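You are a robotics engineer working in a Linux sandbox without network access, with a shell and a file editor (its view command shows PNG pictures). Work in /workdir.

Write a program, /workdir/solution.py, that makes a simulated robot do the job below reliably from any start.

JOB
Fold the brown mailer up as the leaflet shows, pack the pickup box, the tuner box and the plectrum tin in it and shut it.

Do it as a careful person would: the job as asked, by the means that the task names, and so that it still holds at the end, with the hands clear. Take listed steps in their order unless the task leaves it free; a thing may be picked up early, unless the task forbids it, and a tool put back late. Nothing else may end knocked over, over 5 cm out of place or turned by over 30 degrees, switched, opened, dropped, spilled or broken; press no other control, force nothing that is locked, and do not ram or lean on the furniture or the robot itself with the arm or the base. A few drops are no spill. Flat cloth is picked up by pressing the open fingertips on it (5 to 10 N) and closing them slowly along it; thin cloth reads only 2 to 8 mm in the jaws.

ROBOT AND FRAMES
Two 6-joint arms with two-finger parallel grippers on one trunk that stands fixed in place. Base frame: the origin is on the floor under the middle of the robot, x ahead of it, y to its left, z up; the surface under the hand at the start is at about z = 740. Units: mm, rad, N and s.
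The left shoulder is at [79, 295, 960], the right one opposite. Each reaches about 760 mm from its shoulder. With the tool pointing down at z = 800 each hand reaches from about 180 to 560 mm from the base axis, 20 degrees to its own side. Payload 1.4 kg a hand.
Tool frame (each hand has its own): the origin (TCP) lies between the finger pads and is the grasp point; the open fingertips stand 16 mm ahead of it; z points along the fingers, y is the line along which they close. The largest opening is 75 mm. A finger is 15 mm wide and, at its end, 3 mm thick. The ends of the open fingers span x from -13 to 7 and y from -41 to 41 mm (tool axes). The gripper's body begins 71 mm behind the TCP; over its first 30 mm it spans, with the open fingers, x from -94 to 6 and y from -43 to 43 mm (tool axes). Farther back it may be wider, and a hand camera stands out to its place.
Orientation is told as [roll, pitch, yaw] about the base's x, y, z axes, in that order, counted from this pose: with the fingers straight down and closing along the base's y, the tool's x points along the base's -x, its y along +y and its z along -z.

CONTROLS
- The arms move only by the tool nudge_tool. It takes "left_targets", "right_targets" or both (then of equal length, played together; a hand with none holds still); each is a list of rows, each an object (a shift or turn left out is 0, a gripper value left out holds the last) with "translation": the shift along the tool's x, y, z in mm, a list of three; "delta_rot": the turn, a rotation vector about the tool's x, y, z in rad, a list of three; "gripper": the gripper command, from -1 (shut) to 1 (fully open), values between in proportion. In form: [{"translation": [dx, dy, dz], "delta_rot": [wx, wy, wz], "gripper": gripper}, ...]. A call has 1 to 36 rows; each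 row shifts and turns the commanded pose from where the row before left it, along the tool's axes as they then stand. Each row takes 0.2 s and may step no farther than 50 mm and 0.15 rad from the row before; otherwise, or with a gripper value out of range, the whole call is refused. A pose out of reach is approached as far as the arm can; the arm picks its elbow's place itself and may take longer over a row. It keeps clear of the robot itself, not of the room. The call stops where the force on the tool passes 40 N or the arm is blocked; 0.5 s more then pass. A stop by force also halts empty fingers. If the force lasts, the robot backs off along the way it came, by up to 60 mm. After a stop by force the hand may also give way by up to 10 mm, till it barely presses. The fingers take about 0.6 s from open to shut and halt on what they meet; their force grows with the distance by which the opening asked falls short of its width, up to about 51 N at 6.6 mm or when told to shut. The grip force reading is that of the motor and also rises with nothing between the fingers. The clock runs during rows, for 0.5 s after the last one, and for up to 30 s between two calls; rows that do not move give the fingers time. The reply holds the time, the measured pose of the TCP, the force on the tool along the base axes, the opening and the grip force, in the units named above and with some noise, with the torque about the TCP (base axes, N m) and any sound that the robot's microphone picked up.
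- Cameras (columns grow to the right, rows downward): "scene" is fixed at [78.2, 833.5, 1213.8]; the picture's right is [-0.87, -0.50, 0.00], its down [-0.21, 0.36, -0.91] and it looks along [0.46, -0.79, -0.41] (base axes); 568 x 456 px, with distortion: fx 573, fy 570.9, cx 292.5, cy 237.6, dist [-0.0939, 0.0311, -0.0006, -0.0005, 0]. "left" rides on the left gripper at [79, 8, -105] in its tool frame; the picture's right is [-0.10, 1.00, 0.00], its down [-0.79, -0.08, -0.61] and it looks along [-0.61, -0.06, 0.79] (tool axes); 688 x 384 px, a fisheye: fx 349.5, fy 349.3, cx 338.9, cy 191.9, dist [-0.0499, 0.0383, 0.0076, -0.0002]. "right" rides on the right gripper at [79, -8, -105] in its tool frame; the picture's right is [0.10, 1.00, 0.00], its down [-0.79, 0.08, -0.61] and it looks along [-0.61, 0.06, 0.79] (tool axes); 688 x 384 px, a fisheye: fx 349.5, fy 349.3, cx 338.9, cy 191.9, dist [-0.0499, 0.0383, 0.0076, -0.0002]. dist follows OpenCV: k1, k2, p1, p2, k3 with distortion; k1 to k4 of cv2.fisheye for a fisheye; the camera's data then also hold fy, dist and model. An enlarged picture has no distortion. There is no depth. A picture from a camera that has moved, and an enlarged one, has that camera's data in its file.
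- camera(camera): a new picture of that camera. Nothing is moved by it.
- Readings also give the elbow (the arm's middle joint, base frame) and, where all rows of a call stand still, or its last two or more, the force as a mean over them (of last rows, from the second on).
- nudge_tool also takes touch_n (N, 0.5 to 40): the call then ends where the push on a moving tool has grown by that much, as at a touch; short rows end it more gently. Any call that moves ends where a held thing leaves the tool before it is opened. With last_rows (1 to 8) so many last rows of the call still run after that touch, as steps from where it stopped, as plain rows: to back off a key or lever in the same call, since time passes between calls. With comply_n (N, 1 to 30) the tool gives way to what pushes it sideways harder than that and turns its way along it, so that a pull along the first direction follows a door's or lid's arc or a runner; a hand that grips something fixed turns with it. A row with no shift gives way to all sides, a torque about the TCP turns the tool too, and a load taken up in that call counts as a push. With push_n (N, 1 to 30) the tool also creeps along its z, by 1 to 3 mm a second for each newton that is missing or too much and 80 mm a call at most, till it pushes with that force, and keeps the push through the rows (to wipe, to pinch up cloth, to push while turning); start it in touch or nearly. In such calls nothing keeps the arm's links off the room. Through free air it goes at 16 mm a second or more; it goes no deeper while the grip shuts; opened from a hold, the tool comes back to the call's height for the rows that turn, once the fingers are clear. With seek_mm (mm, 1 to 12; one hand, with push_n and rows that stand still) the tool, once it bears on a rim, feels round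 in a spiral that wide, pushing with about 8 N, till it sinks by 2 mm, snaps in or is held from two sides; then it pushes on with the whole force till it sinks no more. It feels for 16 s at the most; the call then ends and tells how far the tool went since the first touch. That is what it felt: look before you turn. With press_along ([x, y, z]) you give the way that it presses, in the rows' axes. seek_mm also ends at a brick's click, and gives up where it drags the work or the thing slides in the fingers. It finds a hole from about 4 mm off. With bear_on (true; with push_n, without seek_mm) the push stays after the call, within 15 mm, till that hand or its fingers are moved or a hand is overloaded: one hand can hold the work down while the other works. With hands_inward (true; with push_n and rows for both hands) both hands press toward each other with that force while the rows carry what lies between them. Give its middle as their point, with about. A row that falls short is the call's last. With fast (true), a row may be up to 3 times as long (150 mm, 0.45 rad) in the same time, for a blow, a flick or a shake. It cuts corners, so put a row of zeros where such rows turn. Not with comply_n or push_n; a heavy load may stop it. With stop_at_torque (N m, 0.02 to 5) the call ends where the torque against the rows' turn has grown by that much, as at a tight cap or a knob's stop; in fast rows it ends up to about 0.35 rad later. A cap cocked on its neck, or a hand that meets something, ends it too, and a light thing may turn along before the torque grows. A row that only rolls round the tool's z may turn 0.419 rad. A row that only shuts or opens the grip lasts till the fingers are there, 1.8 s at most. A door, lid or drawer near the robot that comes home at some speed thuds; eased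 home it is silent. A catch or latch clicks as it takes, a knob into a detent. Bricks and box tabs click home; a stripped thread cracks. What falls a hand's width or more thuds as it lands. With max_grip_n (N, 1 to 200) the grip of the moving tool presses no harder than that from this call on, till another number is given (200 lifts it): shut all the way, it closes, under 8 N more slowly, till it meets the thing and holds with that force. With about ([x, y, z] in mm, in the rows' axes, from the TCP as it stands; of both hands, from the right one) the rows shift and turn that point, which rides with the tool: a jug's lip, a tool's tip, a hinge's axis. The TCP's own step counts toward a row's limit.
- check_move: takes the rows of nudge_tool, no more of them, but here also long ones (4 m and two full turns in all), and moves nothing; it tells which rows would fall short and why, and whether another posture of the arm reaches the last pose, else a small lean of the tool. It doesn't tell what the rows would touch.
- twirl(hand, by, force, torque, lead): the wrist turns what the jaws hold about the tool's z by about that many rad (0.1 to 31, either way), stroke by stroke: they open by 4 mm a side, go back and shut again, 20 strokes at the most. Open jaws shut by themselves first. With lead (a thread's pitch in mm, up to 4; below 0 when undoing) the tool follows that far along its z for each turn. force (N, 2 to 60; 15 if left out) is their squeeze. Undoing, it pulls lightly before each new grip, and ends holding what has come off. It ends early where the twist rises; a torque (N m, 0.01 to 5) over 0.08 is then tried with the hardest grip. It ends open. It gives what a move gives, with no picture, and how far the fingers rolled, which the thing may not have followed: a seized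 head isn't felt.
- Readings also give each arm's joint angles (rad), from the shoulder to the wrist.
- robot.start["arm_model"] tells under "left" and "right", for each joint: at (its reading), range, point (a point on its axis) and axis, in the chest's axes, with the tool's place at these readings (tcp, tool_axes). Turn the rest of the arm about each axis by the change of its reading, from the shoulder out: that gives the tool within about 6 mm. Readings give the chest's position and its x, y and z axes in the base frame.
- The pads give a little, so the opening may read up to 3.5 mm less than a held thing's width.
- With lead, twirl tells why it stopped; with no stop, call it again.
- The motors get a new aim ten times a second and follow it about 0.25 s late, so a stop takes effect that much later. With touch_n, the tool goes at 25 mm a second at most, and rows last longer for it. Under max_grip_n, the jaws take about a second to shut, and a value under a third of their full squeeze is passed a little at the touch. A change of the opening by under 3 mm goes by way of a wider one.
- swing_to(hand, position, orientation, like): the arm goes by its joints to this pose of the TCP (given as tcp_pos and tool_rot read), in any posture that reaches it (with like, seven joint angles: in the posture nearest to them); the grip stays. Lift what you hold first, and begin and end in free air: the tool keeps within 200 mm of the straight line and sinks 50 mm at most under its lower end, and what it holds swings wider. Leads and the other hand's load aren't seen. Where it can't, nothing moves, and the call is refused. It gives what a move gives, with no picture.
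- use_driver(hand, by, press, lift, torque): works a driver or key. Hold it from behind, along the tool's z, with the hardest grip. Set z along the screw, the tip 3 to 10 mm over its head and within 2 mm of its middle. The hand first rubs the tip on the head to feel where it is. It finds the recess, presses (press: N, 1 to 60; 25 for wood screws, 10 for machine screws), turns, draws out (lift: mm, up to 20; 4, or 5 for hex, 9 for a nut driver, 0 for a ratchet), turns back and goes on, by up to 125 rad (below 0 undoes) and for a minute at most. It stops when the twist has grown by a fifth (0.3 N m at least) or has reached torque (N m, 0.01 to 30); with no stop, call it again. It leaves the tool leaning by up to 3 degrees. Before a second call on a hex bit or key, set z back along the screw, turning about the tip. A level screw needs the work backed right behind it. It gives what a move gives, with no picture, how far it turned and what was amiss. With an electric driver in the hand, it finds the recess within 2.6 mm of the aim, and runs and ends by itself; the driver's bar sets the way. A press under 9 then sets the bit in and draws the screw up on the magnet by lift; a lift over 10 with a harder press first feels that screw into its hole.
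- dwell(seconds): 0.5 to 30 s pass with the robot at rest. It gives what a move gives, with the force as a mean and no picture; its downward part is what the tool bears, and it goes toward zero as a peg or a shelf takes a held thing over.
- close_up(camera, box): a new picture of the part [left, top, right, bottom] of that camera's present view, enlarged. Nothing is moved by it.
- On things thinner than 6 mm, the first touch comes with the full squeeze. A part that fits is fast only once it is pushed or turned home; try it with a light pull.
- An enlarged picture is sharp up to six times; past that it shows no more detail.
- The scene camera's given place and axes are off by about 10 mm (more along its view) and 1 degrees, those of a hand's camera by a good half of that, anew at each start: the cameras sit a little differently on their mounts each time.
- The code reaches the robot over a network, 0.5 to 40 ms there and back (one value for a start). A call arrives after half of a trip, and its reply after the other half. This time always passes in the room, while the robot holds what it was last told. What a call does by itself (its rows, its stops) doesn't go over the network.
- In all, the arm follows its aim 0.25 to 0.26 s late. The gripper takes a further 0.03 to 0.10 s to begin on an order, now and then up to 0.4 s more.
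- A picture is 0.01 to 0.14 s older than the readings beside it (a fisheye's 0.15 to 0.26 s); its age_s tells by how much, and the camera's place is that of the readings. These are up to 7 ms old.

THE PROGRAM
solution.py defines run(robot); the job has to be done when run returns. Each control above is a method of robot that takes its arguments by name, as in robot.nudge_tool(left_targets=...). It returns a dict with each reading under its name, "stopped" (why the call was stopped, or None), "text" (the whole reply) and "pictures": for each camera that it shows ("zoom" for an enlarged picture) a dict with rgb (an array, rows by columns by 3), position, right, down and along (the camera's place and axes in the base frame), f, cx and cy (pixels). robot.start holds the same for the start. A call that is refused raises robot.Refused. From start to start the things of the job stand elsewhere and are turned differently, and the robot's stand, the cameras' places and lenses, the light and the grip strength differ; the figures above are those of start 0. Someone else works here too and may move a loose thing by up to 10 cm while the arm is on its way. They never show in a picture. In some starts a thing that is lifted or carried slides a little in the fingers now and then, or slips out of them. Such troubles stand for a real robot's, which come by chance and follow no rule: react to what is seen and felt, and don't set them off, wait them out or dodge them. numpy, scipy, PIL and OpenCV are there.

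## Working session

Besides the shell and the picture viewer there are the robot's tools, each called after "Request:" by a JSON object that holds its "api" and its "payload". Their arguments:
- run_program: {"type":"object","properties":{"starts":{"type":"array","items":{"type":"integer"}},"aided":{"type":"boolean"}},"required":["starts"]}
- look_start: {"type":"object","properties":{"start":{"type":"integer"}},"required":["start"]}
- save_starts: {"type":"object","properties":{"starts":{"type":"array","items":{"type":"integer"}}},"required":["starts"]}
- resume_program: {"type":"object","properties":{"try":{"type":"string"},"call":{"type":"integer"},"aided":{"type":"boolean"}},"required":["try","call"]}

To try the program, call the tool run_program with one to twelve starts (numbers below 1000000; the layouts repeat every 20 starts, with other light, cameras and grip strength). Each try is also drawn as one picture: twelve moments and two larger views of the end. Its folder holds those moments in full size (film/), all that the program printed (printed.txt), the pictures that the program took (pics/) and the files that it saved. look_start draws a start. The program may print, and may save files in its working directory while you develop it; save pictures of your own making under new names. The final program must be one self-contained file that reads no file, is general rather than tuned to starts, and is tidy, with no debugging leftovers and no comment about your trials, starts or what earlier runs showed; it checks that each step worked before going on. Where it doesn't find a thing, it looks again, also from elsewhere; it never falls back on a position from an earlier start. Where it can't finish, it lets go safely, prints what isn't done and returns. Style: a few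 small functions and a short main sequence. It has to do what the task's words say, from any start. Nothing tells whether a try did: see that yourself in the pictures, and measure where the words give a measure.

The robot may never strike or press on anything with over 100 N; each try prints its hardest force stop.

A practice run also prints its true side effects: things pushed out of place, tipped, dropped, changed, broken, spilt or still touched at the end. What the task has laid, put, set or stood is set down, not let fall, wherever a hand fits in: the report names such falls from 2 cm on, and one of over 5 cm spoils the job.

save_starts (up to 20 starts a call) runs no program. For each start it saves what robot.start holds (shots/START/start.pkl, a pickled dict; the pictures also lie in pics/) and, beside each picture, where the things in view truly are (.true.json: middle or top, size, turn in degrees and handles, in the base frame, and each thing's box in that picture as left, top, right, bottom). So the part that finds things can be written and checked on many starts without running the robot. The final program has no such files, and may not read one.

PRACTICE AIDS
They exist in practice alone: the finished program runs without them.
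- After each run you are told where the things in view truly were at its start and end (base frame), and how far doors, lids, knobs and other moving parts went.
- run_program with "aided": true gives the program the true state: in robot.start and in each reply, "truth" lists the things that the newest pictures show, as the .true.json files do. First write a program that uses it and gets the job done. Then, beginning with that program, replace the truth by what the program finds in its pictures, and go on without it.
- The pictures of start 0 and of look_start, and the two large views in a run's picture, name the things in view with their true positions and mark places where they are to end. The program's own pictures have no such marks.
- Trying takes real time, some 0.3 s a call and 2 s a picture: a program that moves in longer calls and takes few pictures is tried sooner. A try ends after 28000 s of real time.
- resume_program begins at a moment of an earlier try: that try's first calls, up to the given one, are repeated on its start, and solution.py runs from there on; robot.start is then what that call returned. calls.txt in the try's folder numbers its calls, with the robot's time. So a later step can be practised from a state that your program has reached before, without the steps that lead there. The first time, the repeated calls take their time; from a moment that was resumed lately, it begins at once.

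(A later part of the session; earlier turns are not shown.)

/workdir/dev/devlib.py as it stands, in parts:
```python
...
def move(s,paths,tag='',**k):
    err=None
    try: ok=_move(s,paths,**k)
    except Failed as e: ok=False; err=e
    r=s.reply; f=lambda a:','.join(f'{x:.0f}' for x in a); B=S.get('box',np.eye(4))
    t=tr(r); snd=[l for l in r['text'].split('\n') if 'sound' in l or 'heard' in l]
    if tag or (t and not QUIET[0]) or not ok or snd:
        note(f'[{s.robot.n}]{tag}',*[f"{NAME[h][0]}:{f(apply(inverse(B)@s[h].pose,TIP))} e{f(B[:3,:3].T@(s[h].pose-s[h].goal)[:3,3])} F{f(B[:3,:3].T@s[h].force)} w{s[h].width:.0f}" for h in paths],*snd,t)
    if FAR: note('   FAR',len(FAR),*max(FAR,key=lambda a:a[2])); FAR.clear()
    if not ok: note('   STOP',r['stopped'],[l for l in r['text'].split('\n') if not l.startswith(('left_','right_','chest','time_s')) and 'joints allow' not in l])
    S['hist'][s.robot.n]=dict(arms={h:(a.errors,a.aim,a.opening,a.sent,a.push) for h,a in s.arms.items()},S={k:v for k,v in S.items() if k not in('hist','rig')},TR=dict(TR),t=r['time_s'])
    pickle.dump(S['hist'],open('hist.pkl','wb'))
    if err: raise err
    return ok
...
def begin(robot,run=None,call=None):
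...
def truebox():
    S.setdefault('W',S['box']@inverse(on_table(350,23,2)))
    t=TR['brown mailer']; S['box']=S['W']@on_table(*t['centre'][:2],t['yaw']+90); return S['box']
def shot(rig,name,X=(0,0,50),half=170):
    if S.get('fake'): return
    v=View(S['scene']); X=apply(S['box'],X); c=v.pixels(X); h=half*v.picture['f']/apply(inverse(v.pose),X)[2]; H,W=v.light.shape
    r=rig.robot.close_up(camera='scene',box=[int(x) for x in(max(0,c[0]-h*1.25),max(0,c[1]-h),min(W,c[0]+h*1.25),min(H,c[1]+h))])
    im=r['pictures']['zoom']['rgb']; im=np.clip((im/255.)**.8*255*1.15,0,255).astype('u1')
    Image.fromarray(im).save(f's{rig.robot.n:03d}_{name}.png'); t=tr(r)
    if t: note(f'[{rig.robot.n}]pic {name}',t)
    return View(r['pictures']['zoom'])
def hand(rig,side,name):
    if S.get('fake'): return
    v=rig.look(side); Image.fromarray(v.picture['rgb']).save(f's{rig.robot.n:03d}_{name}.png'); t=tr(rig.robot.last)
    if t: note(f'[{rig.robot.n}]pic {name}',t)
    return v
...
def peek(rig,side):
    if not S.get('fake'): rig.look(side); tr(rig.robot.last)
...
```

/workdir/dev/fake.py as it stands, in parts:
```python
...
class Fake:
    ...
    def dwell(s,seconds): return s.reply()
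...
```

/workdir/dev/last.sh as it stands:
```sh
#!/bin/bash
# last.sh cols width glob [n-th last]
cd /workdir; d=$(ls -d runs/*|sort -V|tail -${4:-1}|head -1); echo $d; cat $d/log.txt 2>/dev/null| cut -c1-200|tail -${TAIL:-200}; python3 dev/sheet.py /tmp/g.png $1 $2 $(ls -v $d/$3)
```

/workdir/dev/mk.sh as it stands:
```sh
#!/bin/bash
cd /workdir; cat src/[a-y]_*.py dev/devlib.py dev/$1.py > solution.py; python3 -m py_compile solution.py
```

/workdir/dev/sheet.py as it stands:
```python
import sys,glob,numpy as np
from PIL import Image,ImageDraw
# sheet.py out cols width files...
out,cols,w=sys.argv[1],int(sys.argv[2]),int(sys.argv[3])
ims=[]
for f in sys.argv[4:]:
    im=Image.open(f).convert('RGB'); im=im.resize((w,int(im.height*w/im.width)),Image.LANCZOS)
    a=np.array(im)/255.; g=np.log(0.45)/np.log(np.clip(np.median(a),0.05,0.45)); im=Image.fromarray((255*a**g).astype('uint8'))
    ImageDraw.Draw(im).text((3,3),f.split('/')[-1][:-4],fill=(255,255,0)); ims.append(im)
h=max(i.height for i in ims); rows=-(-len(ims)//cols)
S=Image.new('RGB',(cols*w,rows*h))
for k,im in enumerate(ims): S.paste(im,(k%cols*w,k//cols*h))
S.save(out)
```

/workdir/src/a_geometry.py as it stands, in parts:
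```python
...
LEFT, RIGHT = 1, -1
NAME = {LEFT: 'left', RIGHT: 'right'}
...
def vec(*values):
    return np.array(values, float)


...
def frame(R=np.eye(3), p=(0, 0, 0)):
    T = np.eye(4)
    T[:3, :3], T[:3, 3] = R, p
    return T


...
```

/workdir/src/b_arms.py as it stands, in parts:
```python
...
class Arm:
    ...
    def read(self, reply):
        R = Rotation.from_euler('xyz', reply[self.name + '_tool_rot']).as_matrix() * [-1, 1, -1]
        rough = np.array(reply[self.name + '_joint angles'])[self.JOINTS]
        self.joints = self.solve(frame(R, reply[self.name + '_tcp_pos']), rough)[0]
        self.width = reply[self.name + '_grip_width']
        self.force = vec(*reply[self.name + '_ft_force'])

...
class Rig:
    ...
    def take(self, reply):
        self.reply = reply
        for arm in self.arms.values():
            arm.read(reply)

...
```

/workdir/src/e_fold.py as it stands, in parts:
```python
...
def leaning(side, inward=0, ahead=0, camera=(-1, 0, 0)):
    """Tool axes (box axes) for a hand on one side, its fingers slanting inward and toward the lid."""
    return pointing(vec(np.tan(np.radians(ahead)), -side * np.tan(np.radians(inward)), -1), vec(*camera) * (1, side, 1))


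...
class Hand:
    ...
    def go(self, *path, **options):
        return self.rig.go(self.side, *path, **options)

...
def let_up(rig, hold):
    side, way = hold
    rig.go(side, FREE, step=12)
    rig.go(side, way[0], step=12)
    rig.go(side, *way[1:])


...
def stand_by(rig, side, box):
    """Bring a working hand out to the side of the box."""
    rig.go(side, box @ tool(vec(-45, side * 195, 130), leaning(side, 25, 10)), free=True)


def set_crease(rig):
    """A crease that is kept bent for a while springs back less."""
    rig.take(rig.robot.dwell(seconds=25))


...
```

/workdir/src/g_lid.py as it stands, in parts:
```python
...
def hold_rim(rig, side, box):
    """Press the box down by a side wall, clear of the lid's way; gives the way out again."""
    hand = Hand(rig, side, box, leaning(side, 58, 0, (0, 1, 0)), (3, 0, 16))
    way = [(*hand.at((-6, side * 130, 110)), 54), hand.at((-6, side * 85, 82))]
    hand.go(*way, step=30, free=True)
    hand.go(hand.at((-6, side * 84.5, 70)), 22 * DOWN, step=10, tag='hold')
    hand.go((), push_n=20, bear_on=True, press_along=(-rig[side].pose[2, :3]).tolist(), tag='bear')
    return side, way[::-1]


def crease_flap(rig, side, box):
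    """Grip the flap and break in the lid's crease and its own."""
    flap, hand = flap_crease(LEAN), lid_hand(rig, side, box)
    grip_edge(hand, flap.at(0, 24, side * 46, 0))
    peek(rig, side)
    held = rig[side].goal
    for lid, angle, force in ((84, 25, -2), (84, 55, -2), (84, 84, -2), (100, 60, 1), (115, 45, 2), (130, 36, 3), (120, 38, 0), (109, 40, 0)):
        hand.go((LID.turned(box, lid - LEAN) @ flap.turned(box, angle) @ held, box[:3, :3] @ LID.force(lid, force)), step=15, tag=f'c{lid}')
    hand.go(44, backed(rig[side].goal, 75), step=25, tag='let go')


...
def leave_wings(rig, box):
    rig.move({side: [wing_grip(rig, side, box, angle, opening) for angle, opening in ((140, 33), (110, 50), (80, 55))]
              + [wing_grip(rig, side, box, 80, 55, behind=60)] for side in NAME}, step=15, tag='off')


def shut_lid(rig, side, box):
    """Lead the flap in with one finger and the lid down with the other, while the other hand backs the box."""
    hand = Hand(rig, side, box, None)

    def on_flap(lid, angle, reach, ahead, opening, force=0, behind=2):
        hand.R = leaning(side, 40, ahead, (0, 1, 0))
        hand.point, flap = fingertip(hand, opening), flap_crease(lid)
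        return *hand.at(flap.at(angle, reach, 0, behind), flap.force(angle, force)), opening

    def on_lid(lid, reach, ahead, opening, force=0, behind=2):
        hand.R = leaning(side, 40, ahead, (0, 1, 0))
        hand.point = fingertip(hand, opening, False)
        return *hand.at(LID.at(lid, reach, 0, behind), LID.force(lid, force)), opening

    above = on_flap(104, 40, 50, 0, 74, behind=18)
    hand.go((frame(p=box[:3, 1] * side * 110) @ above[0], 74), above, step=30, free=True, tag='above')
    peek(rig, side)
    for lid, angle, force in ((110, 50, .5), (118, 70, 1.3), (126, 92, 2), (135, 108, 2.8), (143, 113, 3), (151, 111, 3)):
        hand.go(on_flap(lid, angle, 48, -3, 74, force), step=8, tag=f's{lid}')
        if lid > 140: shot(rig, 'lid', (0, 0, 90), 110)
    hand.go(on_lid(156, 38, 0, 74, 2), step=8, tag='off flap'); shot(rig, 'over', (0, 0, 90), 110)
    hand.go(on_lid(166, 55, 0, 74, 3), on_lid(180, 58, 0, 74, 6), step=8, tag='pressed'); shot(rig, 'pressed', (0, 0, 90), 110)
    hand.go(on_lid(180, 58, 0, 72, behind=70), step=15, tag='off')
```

```bash
cd /workdir; dev/last.sh 3 440 's*.png' | grep -v '\]c[0-9]'
```

```text
runs/065_start4
resumed 255
[259]hold l:-9,86,72 e-3,3,-0 F-0,-0,23 w55 bm@396,51,742,0,0
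[260]bear l:-9,85,73 e-3,2,0 F-1,1,24 w55 
[262]gripped r:71,-46,190 e-1,-0,-2 F1,-0,1 w2 
   FAR 2 right [358.3  -6.1 892.7] 10.8 [ 0.7  0.5  2.8 -1.5  1.2 -1.5]
[272]let go r:-22,-114,190 e-0,-0,-2 F2,1,-2 w44 bw=91 tf=40
[274]above r:39,-3,211 e-3,-3,1 F-1,-1,-1 w74 
[276]s110 r:23,0,178 e6,0,-1 F6,4,3 w74 bm@395,51,741,0,0 tf=42 l=22
[277]s118 r:-0,-1,149 e-1,-1,-1 F0,0,3 w74 tf=61 l=35
[278]s126 r:-3,2,124 e-1,2,4 F0,1,3 w74 l=55 tf=49
[279]s135 r:-5,2,100 e-6,2,4 F-6,-1,4 w74 l=71 tf=40
[280]s143 r:-2,2,83 e-4,2,2 F-3,-0,4 w74 l=87 bw=85
[282]s151 r:-0,3,78 e0,3,10 F-1,-1,9 w74 l=92 tf=31 bw=83
[284]off flap r:-19,1,79 e-6,1,-7 F-2,-0,1 w74 l=85 bw=90
[286]pressed r:-28,-1,73 e9,-1,2 F-0,-1,10 w74 l=87
[288]off r:-34,-1,134 e2,-1,-5 F-1,-1,-2 w74 bm@395,51,742,0,0 tf=34 l=53
[289] l:-9,83,78 e-2,1,5 F-1,0,1 w55 bm@395,51,741,0,0
```

```bash
cd /workdir
python3 - <<'E'
s=open('src/g_lid.py').read()
a=s.index("    above = on_flap("); b=s.index("    hand.go(on_lid(156, 38")
s=s[:a]+'''    above = on_flap(106, 44, 54, 0, 74, behind=18)
    hand.go((frame(p=box[:3, 1] * side * 110) @ above[0], 74), above, step=30, free=True, tag='above')
    peek(rig, side)
    for lid, angle, ahead, force in ((120, 48, 0, .7), (130, 58, -4, 1), (133, 74, -8, 1.6), (134, 92, -8, 2.3), (136, 108, -8, 2.8), (143, 113, -7, 3), (151, 111, -4, 3)):
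        hand.go(on_flap(lid, angle, 49, ahead, 74, force), step=8, tag=f's{lid}')
        if lid > 140: shot(rig, 'lid', (0, 0, 90), 110)
'''+s[b:]
s=s.replace("leaning(side, 40, ahead, (0, 1, 0))","leaning(side, 32, ahead, (0, 1, 0))")
s=s.replace("(84, 84, -2), (100, 60, 1)","(78, 90, -3), (100, 60, 1)").replace("(130, 36, 3), (120, 38, 0), (109, 40, 0)","(126, 40, 3), (118, 42, 0), (109, 44, 0)")
open('src/g_lid.py','w').write(s)
E
dev/mk.sh e25; python3 dev/fake.py 061_start4 255
```

```text
[267]c126 r:-36,-44,136 e-13,1,-20 F0,0,0 w2     FAR 1 right [362.8  -3.1 896.9] 8.6 [ 0.7  0.5  2.7 -1.5  1.2 -1.5]
dry run done [281]off r:-35,-0,139 e-0,-0,0
```

Request:
{"api": "resume_program", "payload": {"try": "061_start4", "call": 255, "aided": true}}

```text
start 4: the program ran to its end; ended at 694 s after 41 calls; force stops 0; side effects: parts mailer flap is still touched; picture: runs/066_start4/film.png
truly, at the start (base frame, mm): brown mailer middle [350.0, 23.0, 741.0], turned -88.0 degrees; pickup box middle [485.0, 279.0, 749.0], turned 94.0 degrees; brown mailer inside top [354.0, 23.0, 743.0], turned -88.0 degrees; tuner box middle [460.0, -209.0, 748.0], turned -97.0 degrees; plectrum tin middle [578.0, -170.0, 748.0], turned 2.0 degrees; brown mailer right inner wall middle [355.0, -173.0, 741.0], turned to -0.0 degrees (shut 90.0, open 0.0); brown mailer right wall top middle [354.0, -137.0, 741.0], turned to -0.0 degrees (shut 90.0, open 0.0); brown mailer right outer wall middle [353.0, -99.0, 741.0], turned to -0.0 degrees (shut 90.0, open 0.0); red plug middle [383.0, -325.0, 747.0], turned -90.0 degrees; brown mailer right front ear middle [269.0, -87.0, 741.0], turned to -0.0 degrees (shut 90.0, open 0.0); brown mailer right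 back ear middle [437.0, -82.0, 741.0], turned to 0.0 degrees (shut 90.0, open 0.0); brown mailer left front ear middle [263.0, 128.0, 741.0], turned to -0.0 degrees (shut 90.0, open 0.0); red patch lead middle [284.0, -355.0, 743.0]; brown mailer front wall middle [265.0, 21.0, 741.0], turned to 0.0 degrees (shut 90.0, open 0.0); red plug middle [383.0, -385.0, 747.0], turned -90.0 degrees; brown mailer left outer wall middle [346.0, 146.0, 741.0], turned to -0.0 degrees (shut 90.0, open 0.0)
truly, at the end (base frame, mm): brown mailer middle [378.0, -59.0, 741.0], turned -91.0 degrees; pickup box middle [485.0, 279.0, 749.0], turned 94.0 degrees; brown mailer inside top [382.0, -59.0, 743.0], turned -91.0 degrees; tuner box middle [460.0, -209.0, 748.0], turned -97.0 degrees; plectrum tin middle [578.0, -170.0, 748.0], turned 2.0 degrees; brown mailer right lid wing middle [379.0, -130.0, 836.0], turned to 102.8 degrees (shut 90.0, open 0.0); brown mailer right wall top middle [377.0, -144.0, 810.0], turned to 85.2 degrees (shut 90.0, open 0.0); brown mailer tuck flap middle [341.0, -58.0, 883.0], turned to 68.6 degrees (shut 90.0, open 0.0); brown mailer lid middle [400.0, -59.0, 850.0], turned to 34.3 degrees (shut 90.0, open 0.0); brown mailer right front ear middle [349.0, -143.0, 774.0], turned to 89.5 degrees (shut 90.0, open 0.0); brown mailer right inner wall middle [377.0, -140.0, 777.0], turned to 94.2 degrees (shut 90.0, open 0.0); brown mailer right outer wall middle [377.0, -147.0, 776.0], turned to 89.6 degrees (shut 90.0, open 0.0); brown mailer front wall middle [328.0, -58.0, 775.0], turned to 91.1 degrees (shut 90.0, open 0.0); brown mailer back wall middle [429.0, -59.0, 776.0], turned to 91.1 degrees (shut 90.0, open 0.0); brown mailer left lid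 wing middle [381.0, 18.0, 835.0], turned to 89.7 degrees (shut 90.0, open 0.0); brown mailer left wall top middle [380.0, 27.0, 810.0], turned to 88.6 degrees (shut 90.0, open 0.0)
truly, parts that move: brown mailer right inner wall turns from 90 (shut) to 0 (open) degrees: -0 at the start, -0 to 94.2 on the way, 94.2 at the end; brown mailer right wall top turns from 90 (shut) to 0 (open) degrees: -0 at the start, -0 to 85.7 on the way, 85.2 at the end; brown mailer right outer wall turns from 90 (shut) to 0 (open) degrees: -0 at the start, -0 to 89.6 on the way, 89.6 at the end; brown mailer right front ear turns from 90 (shut) to 0 (open) degrees: -0 at the start, -0 to 89.5 on the way, 89.5 at the end; brown mailer right back ear turns from 90 (shut) to 0 (open) degrees: 0 at the start, 0 to 89.5 on the way, 89.5 at the end; brown mailer left front ear turns from 90 (shut) to 0 (open) degrees: -0 at the start, -0 to 90 on the way, 90 at the end; brown mailer front wall turns from 90 (shut) to 0 (open) degrees: 0 at the start, 0 to 91.1 on the way, 91.1 at the end; brown mailer left outer wall turns from 90 (shut) to 0 (open) degrees: -0 at the start, -0 to 90.3 on the way, 89.6 at the end
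```

```bash
cd /workdir; dev/last.sh 3 440 's*.png' | tail -20
```

```text
[267]c100 r:16,-46,178 e-3,0,2 F2,-0,0 w2 tf=64 l=8
[268]c115 r:-6,-45,174 e0,1,6 F2,-2,2 w2 bm@396,51,742,0,1 tf=55 l=15
[269]c126 r:-21,-44,167 e1,1,9 F1,-2,5 w2 bm@396,51,743,0,1 tf=52 l=24
   FAR 1 right [364.8  -6.2 896.9] 8.6 [ 0.7  0.5  2.7 -1.5  1.2 -1.5]
[270]c118 r:-8,-48,172 e2,-2,6 F-1,-2,1 w2 bm@395,50,742,-1,0 tf=55 l=16
[271]c109 r:7,-48,178 e2,-2,4 F-2,-2,2 w2 l=8
[272]let go r:-23,-114,186 e0,0,-3 F1,0,-2 w44 bw=91
[274]above r:32,-2,208 e1,-2,1 F-2,-2,-1 w74 tf=44
[276]s120 r:-1,-0,167 e1,-0,-1 F4,3,2 w73 bm@395,50,741,-1,0 tf=67 l=22
[277]s130 r:-15,-1,142 e2,-1,4 F0,1,2 w74 tf=74 l=31
[278]s133 r:-20,-0,118 e-3,-0,2 F-2,-1,2 w74 tf=79 l=40
[279]s134 r:-10,1,106 e-0,1,4 F-4,-3,4 w74 tf=98
[280]s136 r:0,1,94 e0,1,4 F-3,-2,2 w74 l=44 tf=115
[281]s143 r:1,1,91 e-1,1,14 F-4,-2,8 w74 l=46
[283]s151 r:7,2,86 e7,1,19 F-2,-3,7 w75 l=58 bw=84
[285]off flap r:-11,4,90 e1,4,4 F4,2,2 w74 l=51 tf=108 bw=91
[287]pressed r:-17,5,87 e18,4,16 F1,-2,12 w74 l=53 tf=104
[289]off r:-34,1,135 e1,1,-4 F2,1,0 w70 bm@395,50,742,-1,0 tf=70 l=37 fw=91
[290] l:-12,83,77 e-4,-1,4 F-2,1,1 w55 bm@395,50,741,-1,0
[294] r:-47,-191,130 e-2,4,-0 F0,1,0 w70 bm@378,-59,741,-1,0 l=34
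```

View /tmp/g.png

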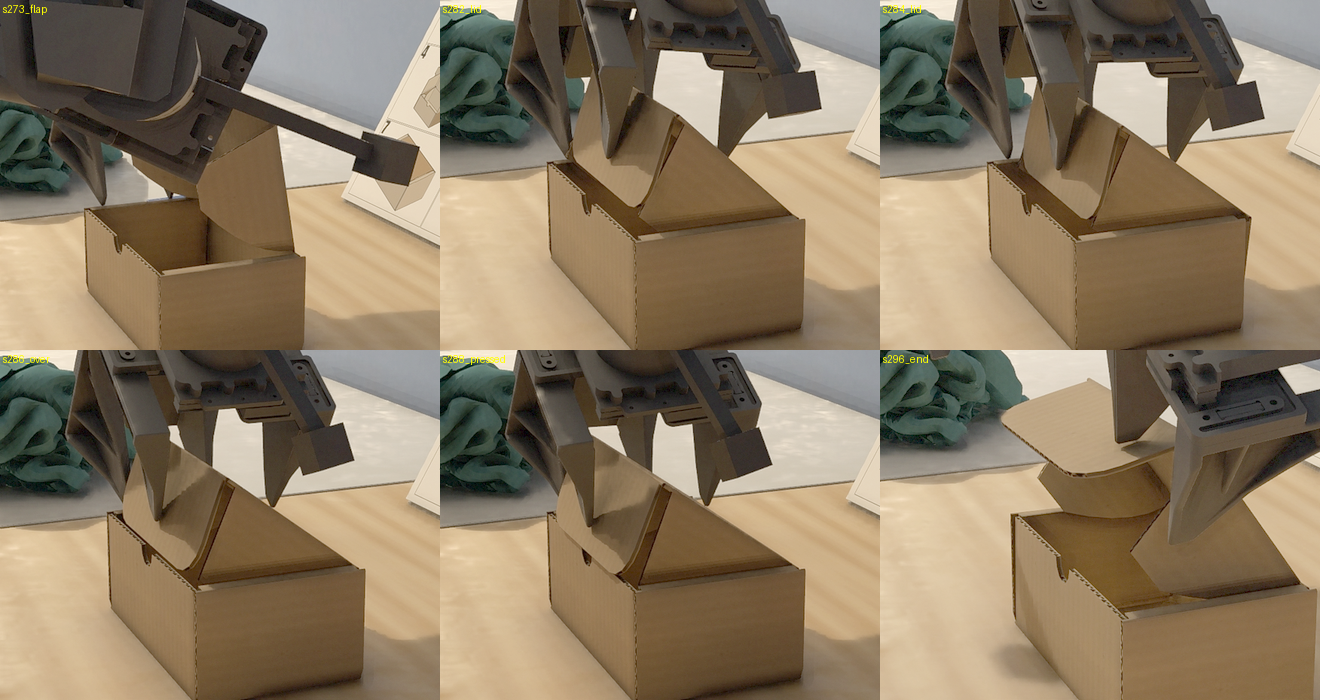

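```bash
cd /workdir
cat > dev/e25.py <<'E'
@guarded
def run(robot):
    rig=begin(robot,'061_start4',254); s=RIGHT; set_crease(rig); B=truebox(); leave_wings(rig,B); peek(rig,s); B=truebox()
    stand_by(rig,-s,B); H=hold_rim(rig,-s,B)
    B=truebox(); crease_flap(rig,s,B); shot(rig,'flap',(30,0,120),130)
    B=truebox(); shut_lid(rig,s,B); let_up(rig,H)
    for h in NAME: stand_by(rig,h,B)
    rig.take(rig.robot.dwell(seconds=10)); shot(rig,'end',(0,0,60),110)
E
sed -i 's/on_lid(180, 58, 0, 72, behind=70)/on_lid(180, 58, 0, 74, behind=100)/' src/g_lid.py
dev/mk.sh e25; python3 dev/fake.py 061_start4 254
```

```text
[268]c126 r:-36,-44,136 e-13,1,-20 F0,0,0 w2     FAR 2 right [355.8  -2.1 896.9] 9.4 [ 0.8  0.4  2.8 -1.5  1.2 -1.5]
dry run done [282]off r:-36,-0,169 e-0,-0,-
```

Request:
{"api": "resume_program", "payload": {"try": "061_start4", "call": 254, "aided": true}}

```text
start 4: the program ran to its end; ended at 720 s after 43 calls; force stops 0; side effects: none; picture: runs/067_start4/film.png
truly, at the start (base frame, mm): brown mailer middle [350.0, 23.0, 741.0], turned -88.0 degrees; pickup box middle [485.0, 279.0, 749.0], turned 94.0 degrees; brown mailer inside top [354.0, 23.0, 743.0], turned -88.0 degrees; tuner box middle [460.0, -209.0, 748.0], turned -97.0 degrees; plectrum tin middle [578.0, -170.0, 748.0], turned 2.0 degrees; brown mailer right inner wall middle [355.0, -173.0, 741.0], turned to -0.0 degrees (shut 90.0, open 0.0); brown mailer right wall top middle [354.0, -137.0, 741.0], turned to -0.0 degrees (shut 90.0, open 0.0); brown mailer right outer wall middle [353.0, -99.0, 741.0], turned to -0.0 degrees (shut 90.0, open 0.0); red plug middle [383.0, -325.0, 747.0], turned -90.0 degrees; brown mailer right front ear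 middle [269.0, -87.0, 741.0], turned to -0.0 degrees (shut 90.0, open 0.0); brown mailer right back ear middle [437.0, -82.0, 741.0], turned to 0.0 degrees (shut 90.0, open 0.0); brown mailer left front ear middle [263.0, 128.0, 741.0], turned to -0.0 degrees (shut 90.0, open 0.0); red patch lead middle [284.0, -355.0, 743.0]; brown mailer front wall middle [265.0, 21.0, 741.0], turned to 0.0 degrees (shut 90.0, open 0.0); red plug middle [383.0, -385.0, 747.0], turned -90.0 degrees; brown mailer left outer wall middle [346.0, 146.0, 741.0], turned to -0.0 degrees (shut 90.0, open 0.0)
truly, at the end (base frame, mm): brown mailer middle [384.0, 48.0, 741.0], turned -96.0 degrees; pickup box middle [485.0, 279.0, 749.0], turned 94.0 degrees; brown mailer inside top [388.0, 48.0, 743.0], turned -96.0 degrees; tuner box middle [460.0, -209.0, 748.0], turned -97.0 degrees; plectrum tin middle [578.0, -170.0, 748.0], turned 2.0 degrees; brown mailer right wall top middle [376.0, -37.0, 810.0], turned to 85.2 degrees (shut 90.0, open 0.0); brown mailer right lid wing middle [380.0, -23.0, 836.0], turned to 103.2 degrees (shut 90.0, open 0.0); brown mailer left wall top middle [393.0, 133.0, 810.0], turned to 88.5 degrees (shut 90.0, open 0.0); brown mailer left lid wing middle [393.0, 119.0, 836.0], turned to 103.2 degrees (shut 90.0, open 0.0); brown mailer right outer wall middle [376.0, -40.0, 776.0], turned to 89.6 degrees (shut 90.0, open 0.0); brown mailer right front ear middle [344.0, -33.0, 776.0], turned to 89.5 degrees (shut 90.0, open 0.0); brown mailer right inner wall middle [377.0, -33.0, 777.0], turned to 94.2 degrees (shut 90.0, open 0.0); brown mailer left front ear middle [360.0, 136.0, 776.0], turned to 89.4 degrees (shut 90.0, open 0.0); brown mailer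 right back ear middle [404.0, -39.0, 774.0], turned to 89.5 degrees (shut 90.0, open 0.0); brown mailer left outer wall middle [393.0, 136.0, 776.0], turned to 89.6 degrees (shut 90.0, open 0.0); brown mailer left inner wall middle [392.0, 129.0, 777.0], turned to 90.9 degrees (shut 90.0, open 0.0)
truly, parts that move: brown mailer right inner wall turns from 90 (shut) to 0 (open) degrees: -0 at the start, -0 to 94.2 on the way, 94.2 at the end; brown mailer right wall top turns from 90 (shut) to 0 (open) degrees: -0 at the start, -0 to 85.8 on the way, 85.2 at the end; brown mailer right outer wall turns from 90 (shut) to 0 (open) degrees: -0 at the start, -0 to 89.6 on the way, 89.6 at the end; brown mailer right front ear turns from 90 (shut) to 0 (open) degrees: -0 at the start, -0 to 89.5 on the way, 89.5 at the end; brown mailer right back ear turns from 90 (shut) to 0 (open) degrees: 0 at the start, 0 to 89.5 on the way, 89.5 at the end; brown mailer left front ear turns from 90 (shut) to 0 (open) degrees: -0 at the start, -0 to 89.9 on the way, 89.4 at the end; brown mailer front wall turns from 90 (shut) to 0 (open) degrees: 0 at the start, 0 to 89.9 on the way, 83.2 at the end; brown mailer left outer wall turns from 90 (shut) to 0 (open) degrees: -0 at the start, -0 to 90.3 on the way, 89.6 at the end
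```

```bash
cd /workdir; dev/last.sh 3 440 's*.png' | grep -v '\]c[0-9]'
```

```text
runs/067_start4
resumed 254
[256]off l:67,140,126 e2,-3,7 F-1,-0,0 w55 r:65,-143,121 e0,0,2 F-0,-0,0 w55 bm@395,54,741,1,0 llw=104 rlw=104
[260]hold l:-9,85,72 e-3,2,-0 F-1,1,25 w55 bm@395,53,742,1,0
[261]bear l:-9,85,73 e-3,2,0 F-1,1,23 w55 
[263]gripped r:72,-46,190 e0,-0,-1 F-1,-1,1 w2 
   FAR 1 right [363.9  -4.7 896.9] 8.4 [ 0.7  0.5  2.7 -1.5  1.2 -1.5]
[273]let go r:-26,-115,182 e-2,-1,-6 F1,1,0 w44 bw=91
[275]above r:27,-1,206 e-3,-1,-1 F-1,-1,0 w74 tf=43
[277]s120 r:-0,-1,166 e2,-1,-1 F2,-1,1 w74 tf=64 l=23
[278]s130 r:-15,-2,140 e2,-2,2 F3,2,2 w74 tf=72 l=34
[279]s133 r:-20,-1,116 e-3,-1,0 F-3,-1,2 w74 tf=78 l=42
[280]s134 r:-8,-0,103 e2,-0,2 F3,2,3 w74 bm@394,53,741,0,0 tf=100
[281]s136 r:1,-1,93 e1,-1,4 F-5,-2,3 w74 l=45 tf=115
[282]s143 r:3,-1,91 e2,-1,13 F-1,-1,8 w74 l=49
[284]s151 r:8,1,86 e8,0,20 F-2,-3,10 w75 l=60 bw=83
[286]off flap r:-9,2,88 e3,2,2 F3,2,2 w74 l=54 tf=110 bw=91
[288]pressed r:-15,3,81 e21,3,10 F2,-0,8 w74 l=62 tf=106 fw=87
[290]off r:-35,0,163 e1,0,-6 F0,-1,-2 w74 bm@384,48,742,-6,0 tf=64 l=33 fw=83
[291] l:-12,84,75 e-6,1,3 F-1,0,0 w55 bm@384,48,741,-6,0
```

```bash
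cd /workdir
python3 - <<'E'
s=open('src/g_lid.py').read()
s=s.replace("((120, 48, 0, .7), (130, 58, -4, 1), (133, 74, -8, 1.6), (134, 92, -8, 2.3), (136, 108, -8, 2.8), (143, 113, -7, 3), (151, 111, -4, 3))",
"((118, 50, 0, .7), (128, 62, 4, 1), (132, 78, 8, 1.6), (134, 94, 12, 2.3), (136, 108, 14, 2.8), (143, 113, 15, 3), (151, 112, 16, 3))")
s=s.replace("on_lid(156, 38, 0, 74, 2)","on_lid(157, 36, 10, 74, 2)")
open('src/g_lid.py','w').write(s)
E
dev/mk.sh e25; python3 dev/fake.py 061_start4 254
```

```text
[268]c126 r:-36,-44,136 e-13,1,-20 F0,0,0 w2     FAR 2 right [355.8  -2.1 896.9] 9.4 [ 0.8  0.4  2.8 -1.5  1.2 -1.5]
dry run done [282]off r:-36,-0,169 e-0,-0,0
```

Request:
{"api": "resume_program", "payload": {"try": "061_start4", "call": 254, "aided": true}}

```text
start 4: the program ran to its end; ended at 721 s after 44 calls; force stops 0; side effects: none; picture: runs/068_start4/film.png
truly, at the start (base frame, mm): brown mailer middle [350.0, 23.0, 741.0], turned -88.0 degrees; pickup box middle [485.0, 279.0, 749.0], turned 94.0 degrees; brown mailer inside top [354.0, 23.0, 743.0], turned -88.0 degrees; tuner box middle [460.0, -209.0, 748.0], turned -97.0 degrees; plectrum tin middle [578.0, -170.0, 748.0], turned 2.0 degrees; brown mailer right inner wall middle [355.0, -173.0, 741.0], turned to -0.0 degrees (shut 90.0, open 0.0); brown mailer right wall top middle [354.0, -137.0, 741.0], turned to -0.0 degrees (shut 90.0, open 0.0); brown mailer right outer wall middle [353.0, -99.0, 741.0], turned to -0.0 degrees (shut 90.0, open 0.0); red plug middle [383.0, -325.0, 747.0], turned -90.0 degrees; brown mailer right front ear middle [269.0, -87.0, 741.0], turned to -0.0 degrees (shut 90.0, open 0.0); brown mailer right back ear middle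 [437.0, -82.0, 741.0], turned to 0.0 degrees (shut 90.0, open 0.0); brown mailer left front ear middle [263.0, 128.0, 741.0], turned to -0.0 degrees (shut 90.0, open 0.0); red patch lead middle [284.0, -355.0, 743.0]; brown mailer front wall middle [265.0, 21.0, 741.0], turned to 0.0 degrees (shut 90.0, open 0.0); red plug middle [383.0, -385.0, 747.0], turned -90.0 degrees; brown mailer left outer wall middle [346.0, 146.0, 741.0], turned to -0.0 degrees (shut 90.0, open 0.0)
truly, at the end (base frame, mm): brown mailer middle [382.0, 42.0, 741.0], turned -93.0 degrees; brown mailer inside top [386.0, 41.0, 743.0], turned -93.0 degrees; tuner box middle [460.0, -209.0, 748.0], turned -97.0 degrees; plectrum tin middle [578.0, -170.0, 748.0], turned 2.0 degrees; brown mailer right lid wing middle [383.0, -30.0, 840.0], turned to 103.0 degrees (shut 90.0, open 0.0); brown mailer right wall top middle [378.0, -43.0, 810.0], turned to 85.1 degrees (shut 90.0, open 0.0); brown mailer left wall top middle [386.0, 127.0, 810.0], turned to 87.4 degrees (shut 90.0, open 0.0); brown mailer left lid wing middle [390.0, 113.0, 840.0], turned to 103.0 degrees (shut 90.0, open 0.0); brown mailer right outer wall middle [378.0, -47.0, 776.0], turned to 89.6 degrees (shut 90.0, open 0.0); brown mailer right front ear middle [349.0, -42.0, 774.0], turned to 89.5 degrees (shut 90.0, open 0.0); brown mailer right inner wall middle [378.0, -40.0, 777.0], turned to 94.3 degrees (shut 90.0, open 0.0); brown mailer left outer wall middle [386.0, 130.0, 776.0], turned to 89.6 degrees (shut 90.0, open 0.0); brown mailer right back ear middle [406.0, -45.0, 774.0], turned to 89.5 degrees (shut 90.0, open 0.0); brown mailer left inner wall middle [386.0, 123.0, 777.0], turned to 91.9 degrees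 (shut 90.0, open 0.0); brown mailer left back ear middle [414.0, 125.0, 774.0], turned to 89.5 degrees (shut 90.0, open 0.0); brown mailer tuck flap middle [352.0, 43.0, 893.0], turned to 64.7 degrees (shut 90.0, open 0.0)
truly, parts that move: brown mailer right inner wall turns from 90 (shut) to 0 (open) degrees: -0 at the start, -0 to 94.3 on the way, 94.3 at the end; brown mailer right wall top turns from 90 (shut) to 0 (open) degrees: -0 at the start, -0 to 85.7 on the way, 85.1 at the end; brown mailer right outer wall turns from 90 (shut) to 0 (open) degrees: -0 at the start, -0 to 89.6 on the way, 89.6 at the end; brown mailer right front ear turns from 90 (shut) to 0 (open) degrees: -0 at the start, -0 to 89.5 on the way, 89.5 at the end; brown mailer right back ear turns from 90 (shut) to 0 (open) degrees: 0 at the start, 0 to 89.5 on the way, 89.5 at the end; brown mailer left front ear turns from 90 (shut) to 0 (open) degrees: -0 at the start, -0 to 90 on the way, 89.5 at the end; brown mailer front wall turns from 90 (shut) to 0 (open) degrees: 0 at the start, 0 to 89.8 on the way, 89.8 at the end; brown mailer left outer wall turns from 90 (shut) to 0 (open) degrees: -0 at the start, -0 to 90.3 on the way, 89.6 at the end
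```

```bash
cd /workdir; dev/last.sh 3 440 's*.png' | tail -15
```

```text
[272]c109 r:9,-49,177 e4,-3,3 F-2,-1,-1 w2 bm@395,53,742,0,0 l=9
[273]let go r:-26,-114,182 e-3,-0,-6 F1,2,-2 w44 tf=43
[275]above r:27,0,206 e-3,0,-1 F-2,-2,-1 w74 bm@394,53,742,0,0
[277]s118 r:1,-0,168 e0,-0,-1 F2,1,3 w74 tf=65 l=21
[278]s128 r:-14,-1,143 e1,-1,-1 F1,2,2 w74 tf=76 l=33
[279]s132 r:-18,-1,123 e-3,-1,-2 F3,3,3 w74 bm@394,53,741,0,0 tf=86 l=41
[280]s134 r:-11,-2,111 e-2,-2,-2 F-1,-1,4 w74 bm@395,53,741,0,0 tf=104 l=39
[281]s136 r:-2,-2,106 e-2,-2,2 F-2,0,2 w74 tf=115
[282]s143 r:-3,-2,92 e-4,-2,0 F-5,-2,4 w74 l=48
[284]s151 r:-4,-2,80 e-3,-2,1 F-3,-1,2 w74 bm@396,53,741,0,0 l=56
[286]off flap r:-11,2,84 e-0,2,6 F-1,-0,3 w74 bm@397,53,741,0,0 l=53 tf=110 liw=92
[288]pressed r:-22,4,87 e13,4,16 F1,-1,13 w74 bm@389,54,741,0,0 tf=104
   [290] left the tool
[291]off r:-39,-3,161 e-3,-2,-8 F-0,1,-0 w74 bm@382,50,741,1,0 tf=65 l=29
[296] r:-50,-197,127 e-4,-2,-3 F-1,0,-1 w74 bm@382,42,741,-3,0
```

View /tmp/g.png

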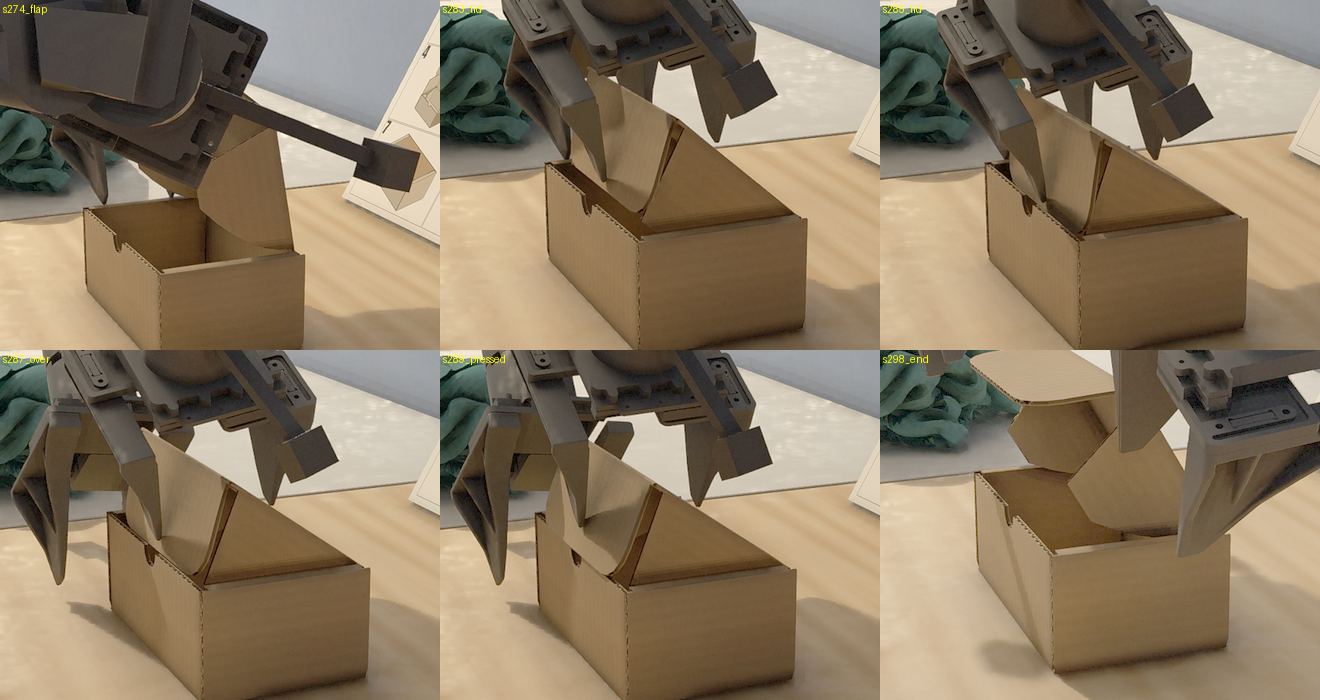

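```bash
cd /workdir
python3 - <<'E'
s=open('src/g_lid.py').read()
a=s.index("    for lid, angle, ahead, force in ((118"); b=s.index("    hand.go(on_lid(166")
s=s[:a]+'''    for lid, angle, ahead, force in ((118, 50, 0, .7), (128, 62, 4, 1), (132, 78, 8, 1.6), (134, 94, 12, 2.3), (136, 108, 14, 2.8), (143, 113, 15, 3)):
        hand.go(on_flap(lid, angle, 47, ahead, 74, force), step=8, tag=f's{lid}')
    push = box[:3, :3] @ vec(2, 0, -2.5)
    hand.go((*on_flap(148, 113, 43, 17, 58), push), (*on_flap(153, 110, 35, 17, 50), push), (*on_flap(158, 107, 27, 16, 44), push), step=3, tag='in')
    shot(rig, 'in', (0, 0, 90), 110)
    hand.go(on_lid(160, 54, 8, 74, 2.5), step=8, tag='off flap'); shot(rig, 'over', (0, 0, 90), 110)
'''+s[b:]
s=s.replace("side * 85, 82)","side * 83, 82)").replace("side * 84.5, 70)","side * 82.5, 70)")
open('src/g_lid.py','w').write(s)
s=open('dev/devlib.py').read()
s=s.replace("for h in paths],*snd,t)","for h in (NAME if S.get('both') else paths)],*snd,t)")
open('dev/devlib.py','w').write(s)
E
sed -i "s/B=truebox(); shut_lid/S['both']=1; B=truebox(); shut_lid/" dev/e25.py
dev/mk.sh e25; python3 dev/fake.py 061_start4 254
```

```text
[268]c126 r:-36,-44,136 e-13,1,-20 F0,0,0 w2     FAR 2 right [355.8  -2.1 896.9] 9.4 [ 0.8  0.4  2.8 -1.5  1.2 -1.5]
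dry run done [282]off l:-45,128,5 e-38,44,-
```

Request:
{"api": "resume_program", "payload": {"try": "061_start4", "call": 254, "aided": true}}

```text
start 4: the program ran to its end; ended at 721 s after 42 calls; force stops 0; side effects: none; picture: runs/069_start4/film.png
truly, at the start (base frame, mm): brown mailer middle [350.0, 23.0, 741.0], turned -88.0 degrees; pickup box middle [485.0, 279.0, 749.0], turned 94.0 degrees; brown mailer inside top [354.0, 23.0, 743.0], turned -88.0 degrees; tuner box middle [460.0, -209.0, 748.0], turned -97.0 degrees; plectrum tin middle [578.0, -170.0, 748.0], turned 2.0 degrees; brown mailer right inner wall middle [355.0, -173.0, 741.0], turned to -0.0 degrees (shut 90.0, open 0.0); brown mailer right wall top middle [354.0, -137.0, 741.0], turned to -0.0 degrees (shut 90.0, open 0.0); brown mailer right outer wall middle [353.0, -99.0, 741.0], turned to -0.0 degrees (shut 90.0, open 0.0); red plug middle [383.0, -325.0, 747.0], turned -90.0 degrees; brown mailer right front ear middle [269.0, -87.0, 741.0], turned to -0.0 degrees (shut 90.0, open 0.0); brown mailer right back ear middle [437.0, -82.0, 741.0], turned to 0.0 degrees (shut 90.0, open 0.0); brown mailer left front ear middle [263.0, 128.0, 741.0], turned to -0.0 degrees (shut 90.0, open 0.0); red patch lead middle [284.0, -355.0, 743.0]; brown mailer front wall middle [265.0, 21.0, 741.0], turned to 0.0 degrees (shut 90.0, open 0.0); red plug middle [383.0, -385.0, 747.0], turned -90.0 degrees; brown mailer left outer wall middle [346.0, 146.0, 741.0], turned to -0.0 degrees (shut 90.0, open 0.0)
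truly, at the end (base frame, mm): brown mailer middle [396.0, -14.0, 742.0], turned -84.0 degrees; brown mailer inside top [400.0, -13.0, 743.0], turned -84.0 degrees; tuner box middle [460.0, -209.0, 748.0], turned -97.0 degrees; plectrum tin middle [578.0, -170.0, 748.0], turned 2.0 degrees; brown mailer right lid wing middle [409.0, -84.0, 837.0], turned to 102.9 degrees (shut 90.0, open 0.0); brown mailer right wall top middle [405.0, -98.0, 810.0], turned to 85.2 degrees (shut 90.0, open 0.0); brown mailer right front ear middle [376.0, -101.0, 774.0], turned to 89.5 degrees (shut 90.0, open 0.0); brown mailer right outer wall middle [405.0, -102.0, 776.0], turned to 89.6 degrees (shut 90.0, open 0.0); brown mailer right inner wall middle [404.0, -94.0, 777.0], turned to 94.1 degrees (shut 90.0, open 0.0); brown mailer tuck flap middle [364.0, -17.0, 888.0], turned to 64.8 degrees (shut 90.0, open 0.0); brown mailer right back ear middle [434.0, -95.0, 775.0], turned to 89.4 degrees (shut 90.0, open 0.0); brown mailer lid middle [421.0, -11.0, 851.0], turned to 35.1 degrees (shut 90.0, open 0.0); brown mailer front wall middle [344.0, -19.0, 775.0], turned to 89.8 degrees (shut 90.0, open 0.0); brown mailer back wall middle [448.0, -8.0, 776.0], turned to 88.4 degrees (shut 90.0, open 0.0); brown mailer left wall top middle [386.0, 71.0, 809.0], turned to 94.9 degrees (shut 90.0, open 0.0); brown mailer left lid wing middle [394.0, 58.0, 837.0], turned to 102.9 degrees (shut 90.0, open 0.0)
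truly, parts that move: brown mailer right inner wall turns from 90 (shut) to 0 (open) degrees: -0 at the start, -0 to 94.1 on the way, 94.1 at the end; brown mailer right wall top turns from 90 (shut) to 0 (open) degrees: -0 at the start, -0 to 85.7 on the way, 85.2 at the end; brown mailer right outer wall turns from 90 (shut) to 0 (open) degrees: -0 at the start, -0 to 89.6 on the way, 89.6 at the end; brown mailer right front ear turns from 90 (shut) to 0 (open) degrees: -0 at the start, -0 to 89.5 on the way, 89.5 at the end; brown mailer right back ear turns from 90 (shut) to 0 (open) degrees: 0 at the start, 0 to 89.4 on the way, 89.4 at the end; brown mailer left front ear turns from 90 (shut) to 0 (open) degrees: -0 at the start, -0 to 89.6 on the way, 89.5 at the end; brown mailer front wall turns from 90 (shut) to 0 (open) degrees: 0 at the start, 0 to 89.8 on the way, 89.8 at the end; brown mailer left outer wall turns from 90 (shut) to 0 (open) degrees: -0 at the start, -0 to 90.1 on the way, 89.6 at the end
```

```bash
cd /workdir; dev/last.sh 3 440 's*.png' | tail -15
```

```text
[272]c109 r:7,-46,177 e2,-0,3 F1,-2,1 w2 tf=54 l=10
[273]let go r:-25,-115,182 e-2,-1,-6 F1,2,-2 w44 bw=91
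[275]above l:-6,81,72 e-1,0,-0 F1,-2,21 w55 r:27,-1,206 e-3,-1,-1 F2,2,1 w74 tf=44
[277]s118 l:-6,81,72 e-1,0,-0 F1,-2,21 w55 r:3,-1,166 e-0,-1,-2 F2,0,2 w74 tf=66 l=22
[278]s128 l:-6,81,72 e-1,0,-1 F1,-0,22 w55 r:-11,-1,143 e1,-1,-1 F-1,-2,2 w74 bm@394,54,741,1,0 llw=108 tf=77 l=33
[279]s132 l:-6,81,72 e-1,0,-0 F1,-1,21 w55 r:-15,-3,124 e-1,-3,-2 F-2,-1,3 w74 llw=114 tf=87 l=41
[280]s134 l:-6,81,72 e-1,0,-0 F0,-2,22 w55 r:-9,-1,112 e-1,-1,-3 F-1,0,2 w74 tf=106 llw=111 l=37
[281]s136 l:-6,81,72 e-1,0,-0 F1,-2,21 w55 r:-1,-2,107 e-2,-2,1 F-3,-1,4 w74 tf=115
[282]s143 l:-6,81,72 e-1,0,-1 F1,-2,21 w55 r:-3,-2,94 e-4,-2,1 F-4,0,4 w74 l=46 llw=118
[283]in l:-5,81,72 e-0,0,-1 F0,-1,23 w55 r:-11,1,95 e6,1,9 F-4,-1,7 w44 bm@395,54,741,1,0 llw=127 l=63 bw=85
[285]off flap l:-5,81,72 e-1,0,-1 F1,-2,21 w55 r:-18,3,91 e9,3,6 F2,1,4 w74 tf=94 llw=122 l=61
[287]pressed l:-5,81,72 e-0,0,-1 F1,-2,22 w55 r:-15,5,88 e20,5,16 F1,-1,12 w75 l=64 llw=128
[289]off l:-5,81,72 e-1,0,-1 F-1,-1,23 w55 r:-34,-1,163 e3,-1,-5 F-1,-0,-1 w74 llw=104 tf=65 l=36 bw=87
[290] l:-6,77,76 e-1,-4,4 F-1,-0,2 w55 r:-33,-1,163 e3,-1,-5 F-1,-1,-0 w74 bm@395,55,742,1,0
[294] l:-49,195,130 e-4,0,-0 F-1,-0,-1 w55 r:-43,-194,128 e2,1,-2 F0,-0,-1 w74 bm@396,-14,742,6,0
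```

View /tmp/g.png

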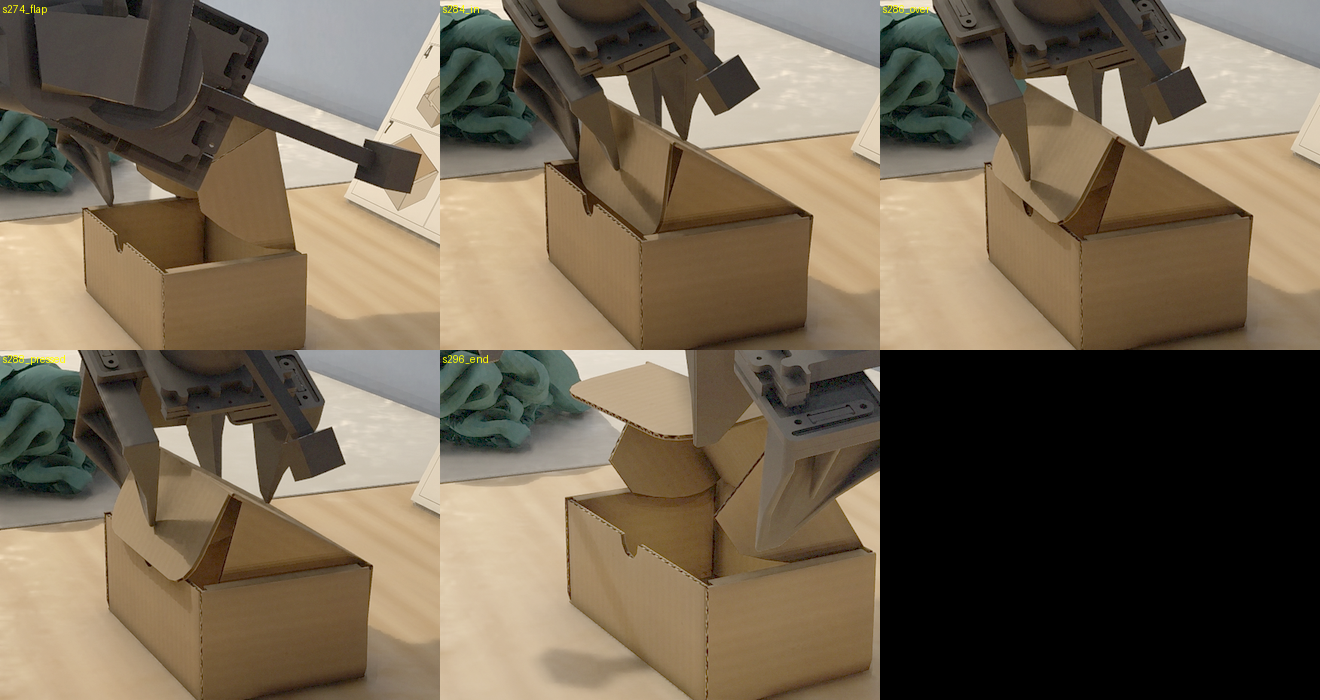

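```bash
cd /workdir
python3 - <<'E'
s=open('src/g_lid.py').read()
a=s.index("    push = box"); b=s.index("    hand.go(on_lid(166")
s=s[:a]+'''    push = box[:3, :3] @ vec(2, 0, -3)
    hand.go(on_flap(142, 114, 46, 19, 57, 3), (*on_flap(148, 114, 46, 24, 55), push), (*on_flap(155, 113, 45, 30, 54), push), step=3, tag='in')
    shot(rig, 'in', (0, 0, 90), 110)
    hand.go(on_lid(160, 54, 15, 66, 4), step=6, tag='off flap'); shot(rig, 'over', (0, 0, 90), 110)
'''+s[b:]
s=s.replace("(143, 113, 15, 3))","(140, 114, 16, 3))")
s=s.replace("side * 83, 82)","side * 85, 82)").replace("side * 82.5, 70)","side * 85, 70)").replace("leaning(side, 58, 0, (0, 1, 0)), (3, 0, 16)","leaning(side, 68, 0, (0, 1, 0)), (4, 0, 16)")
s=s.replace("on_lid(166, 55, 0, 74, 3)","on_lid(168, 55, 3, 74, 4)")
open('src/g_lid.py','w').write(s)
E
dev/mk.sh e25; python3 dev/fake.py 061_start4 254
```

```text
[268]c126 r:-36,-44,136 e-13,1,-20 F0,0,0 w2     FAR 2 right [355.8  -2.1 896.9] 9.4 [ 0.8  0.4  2.8 -1.5  1.2 -1.5]
dry run done [282]off l:-40,129,-3 e-33,43,
```

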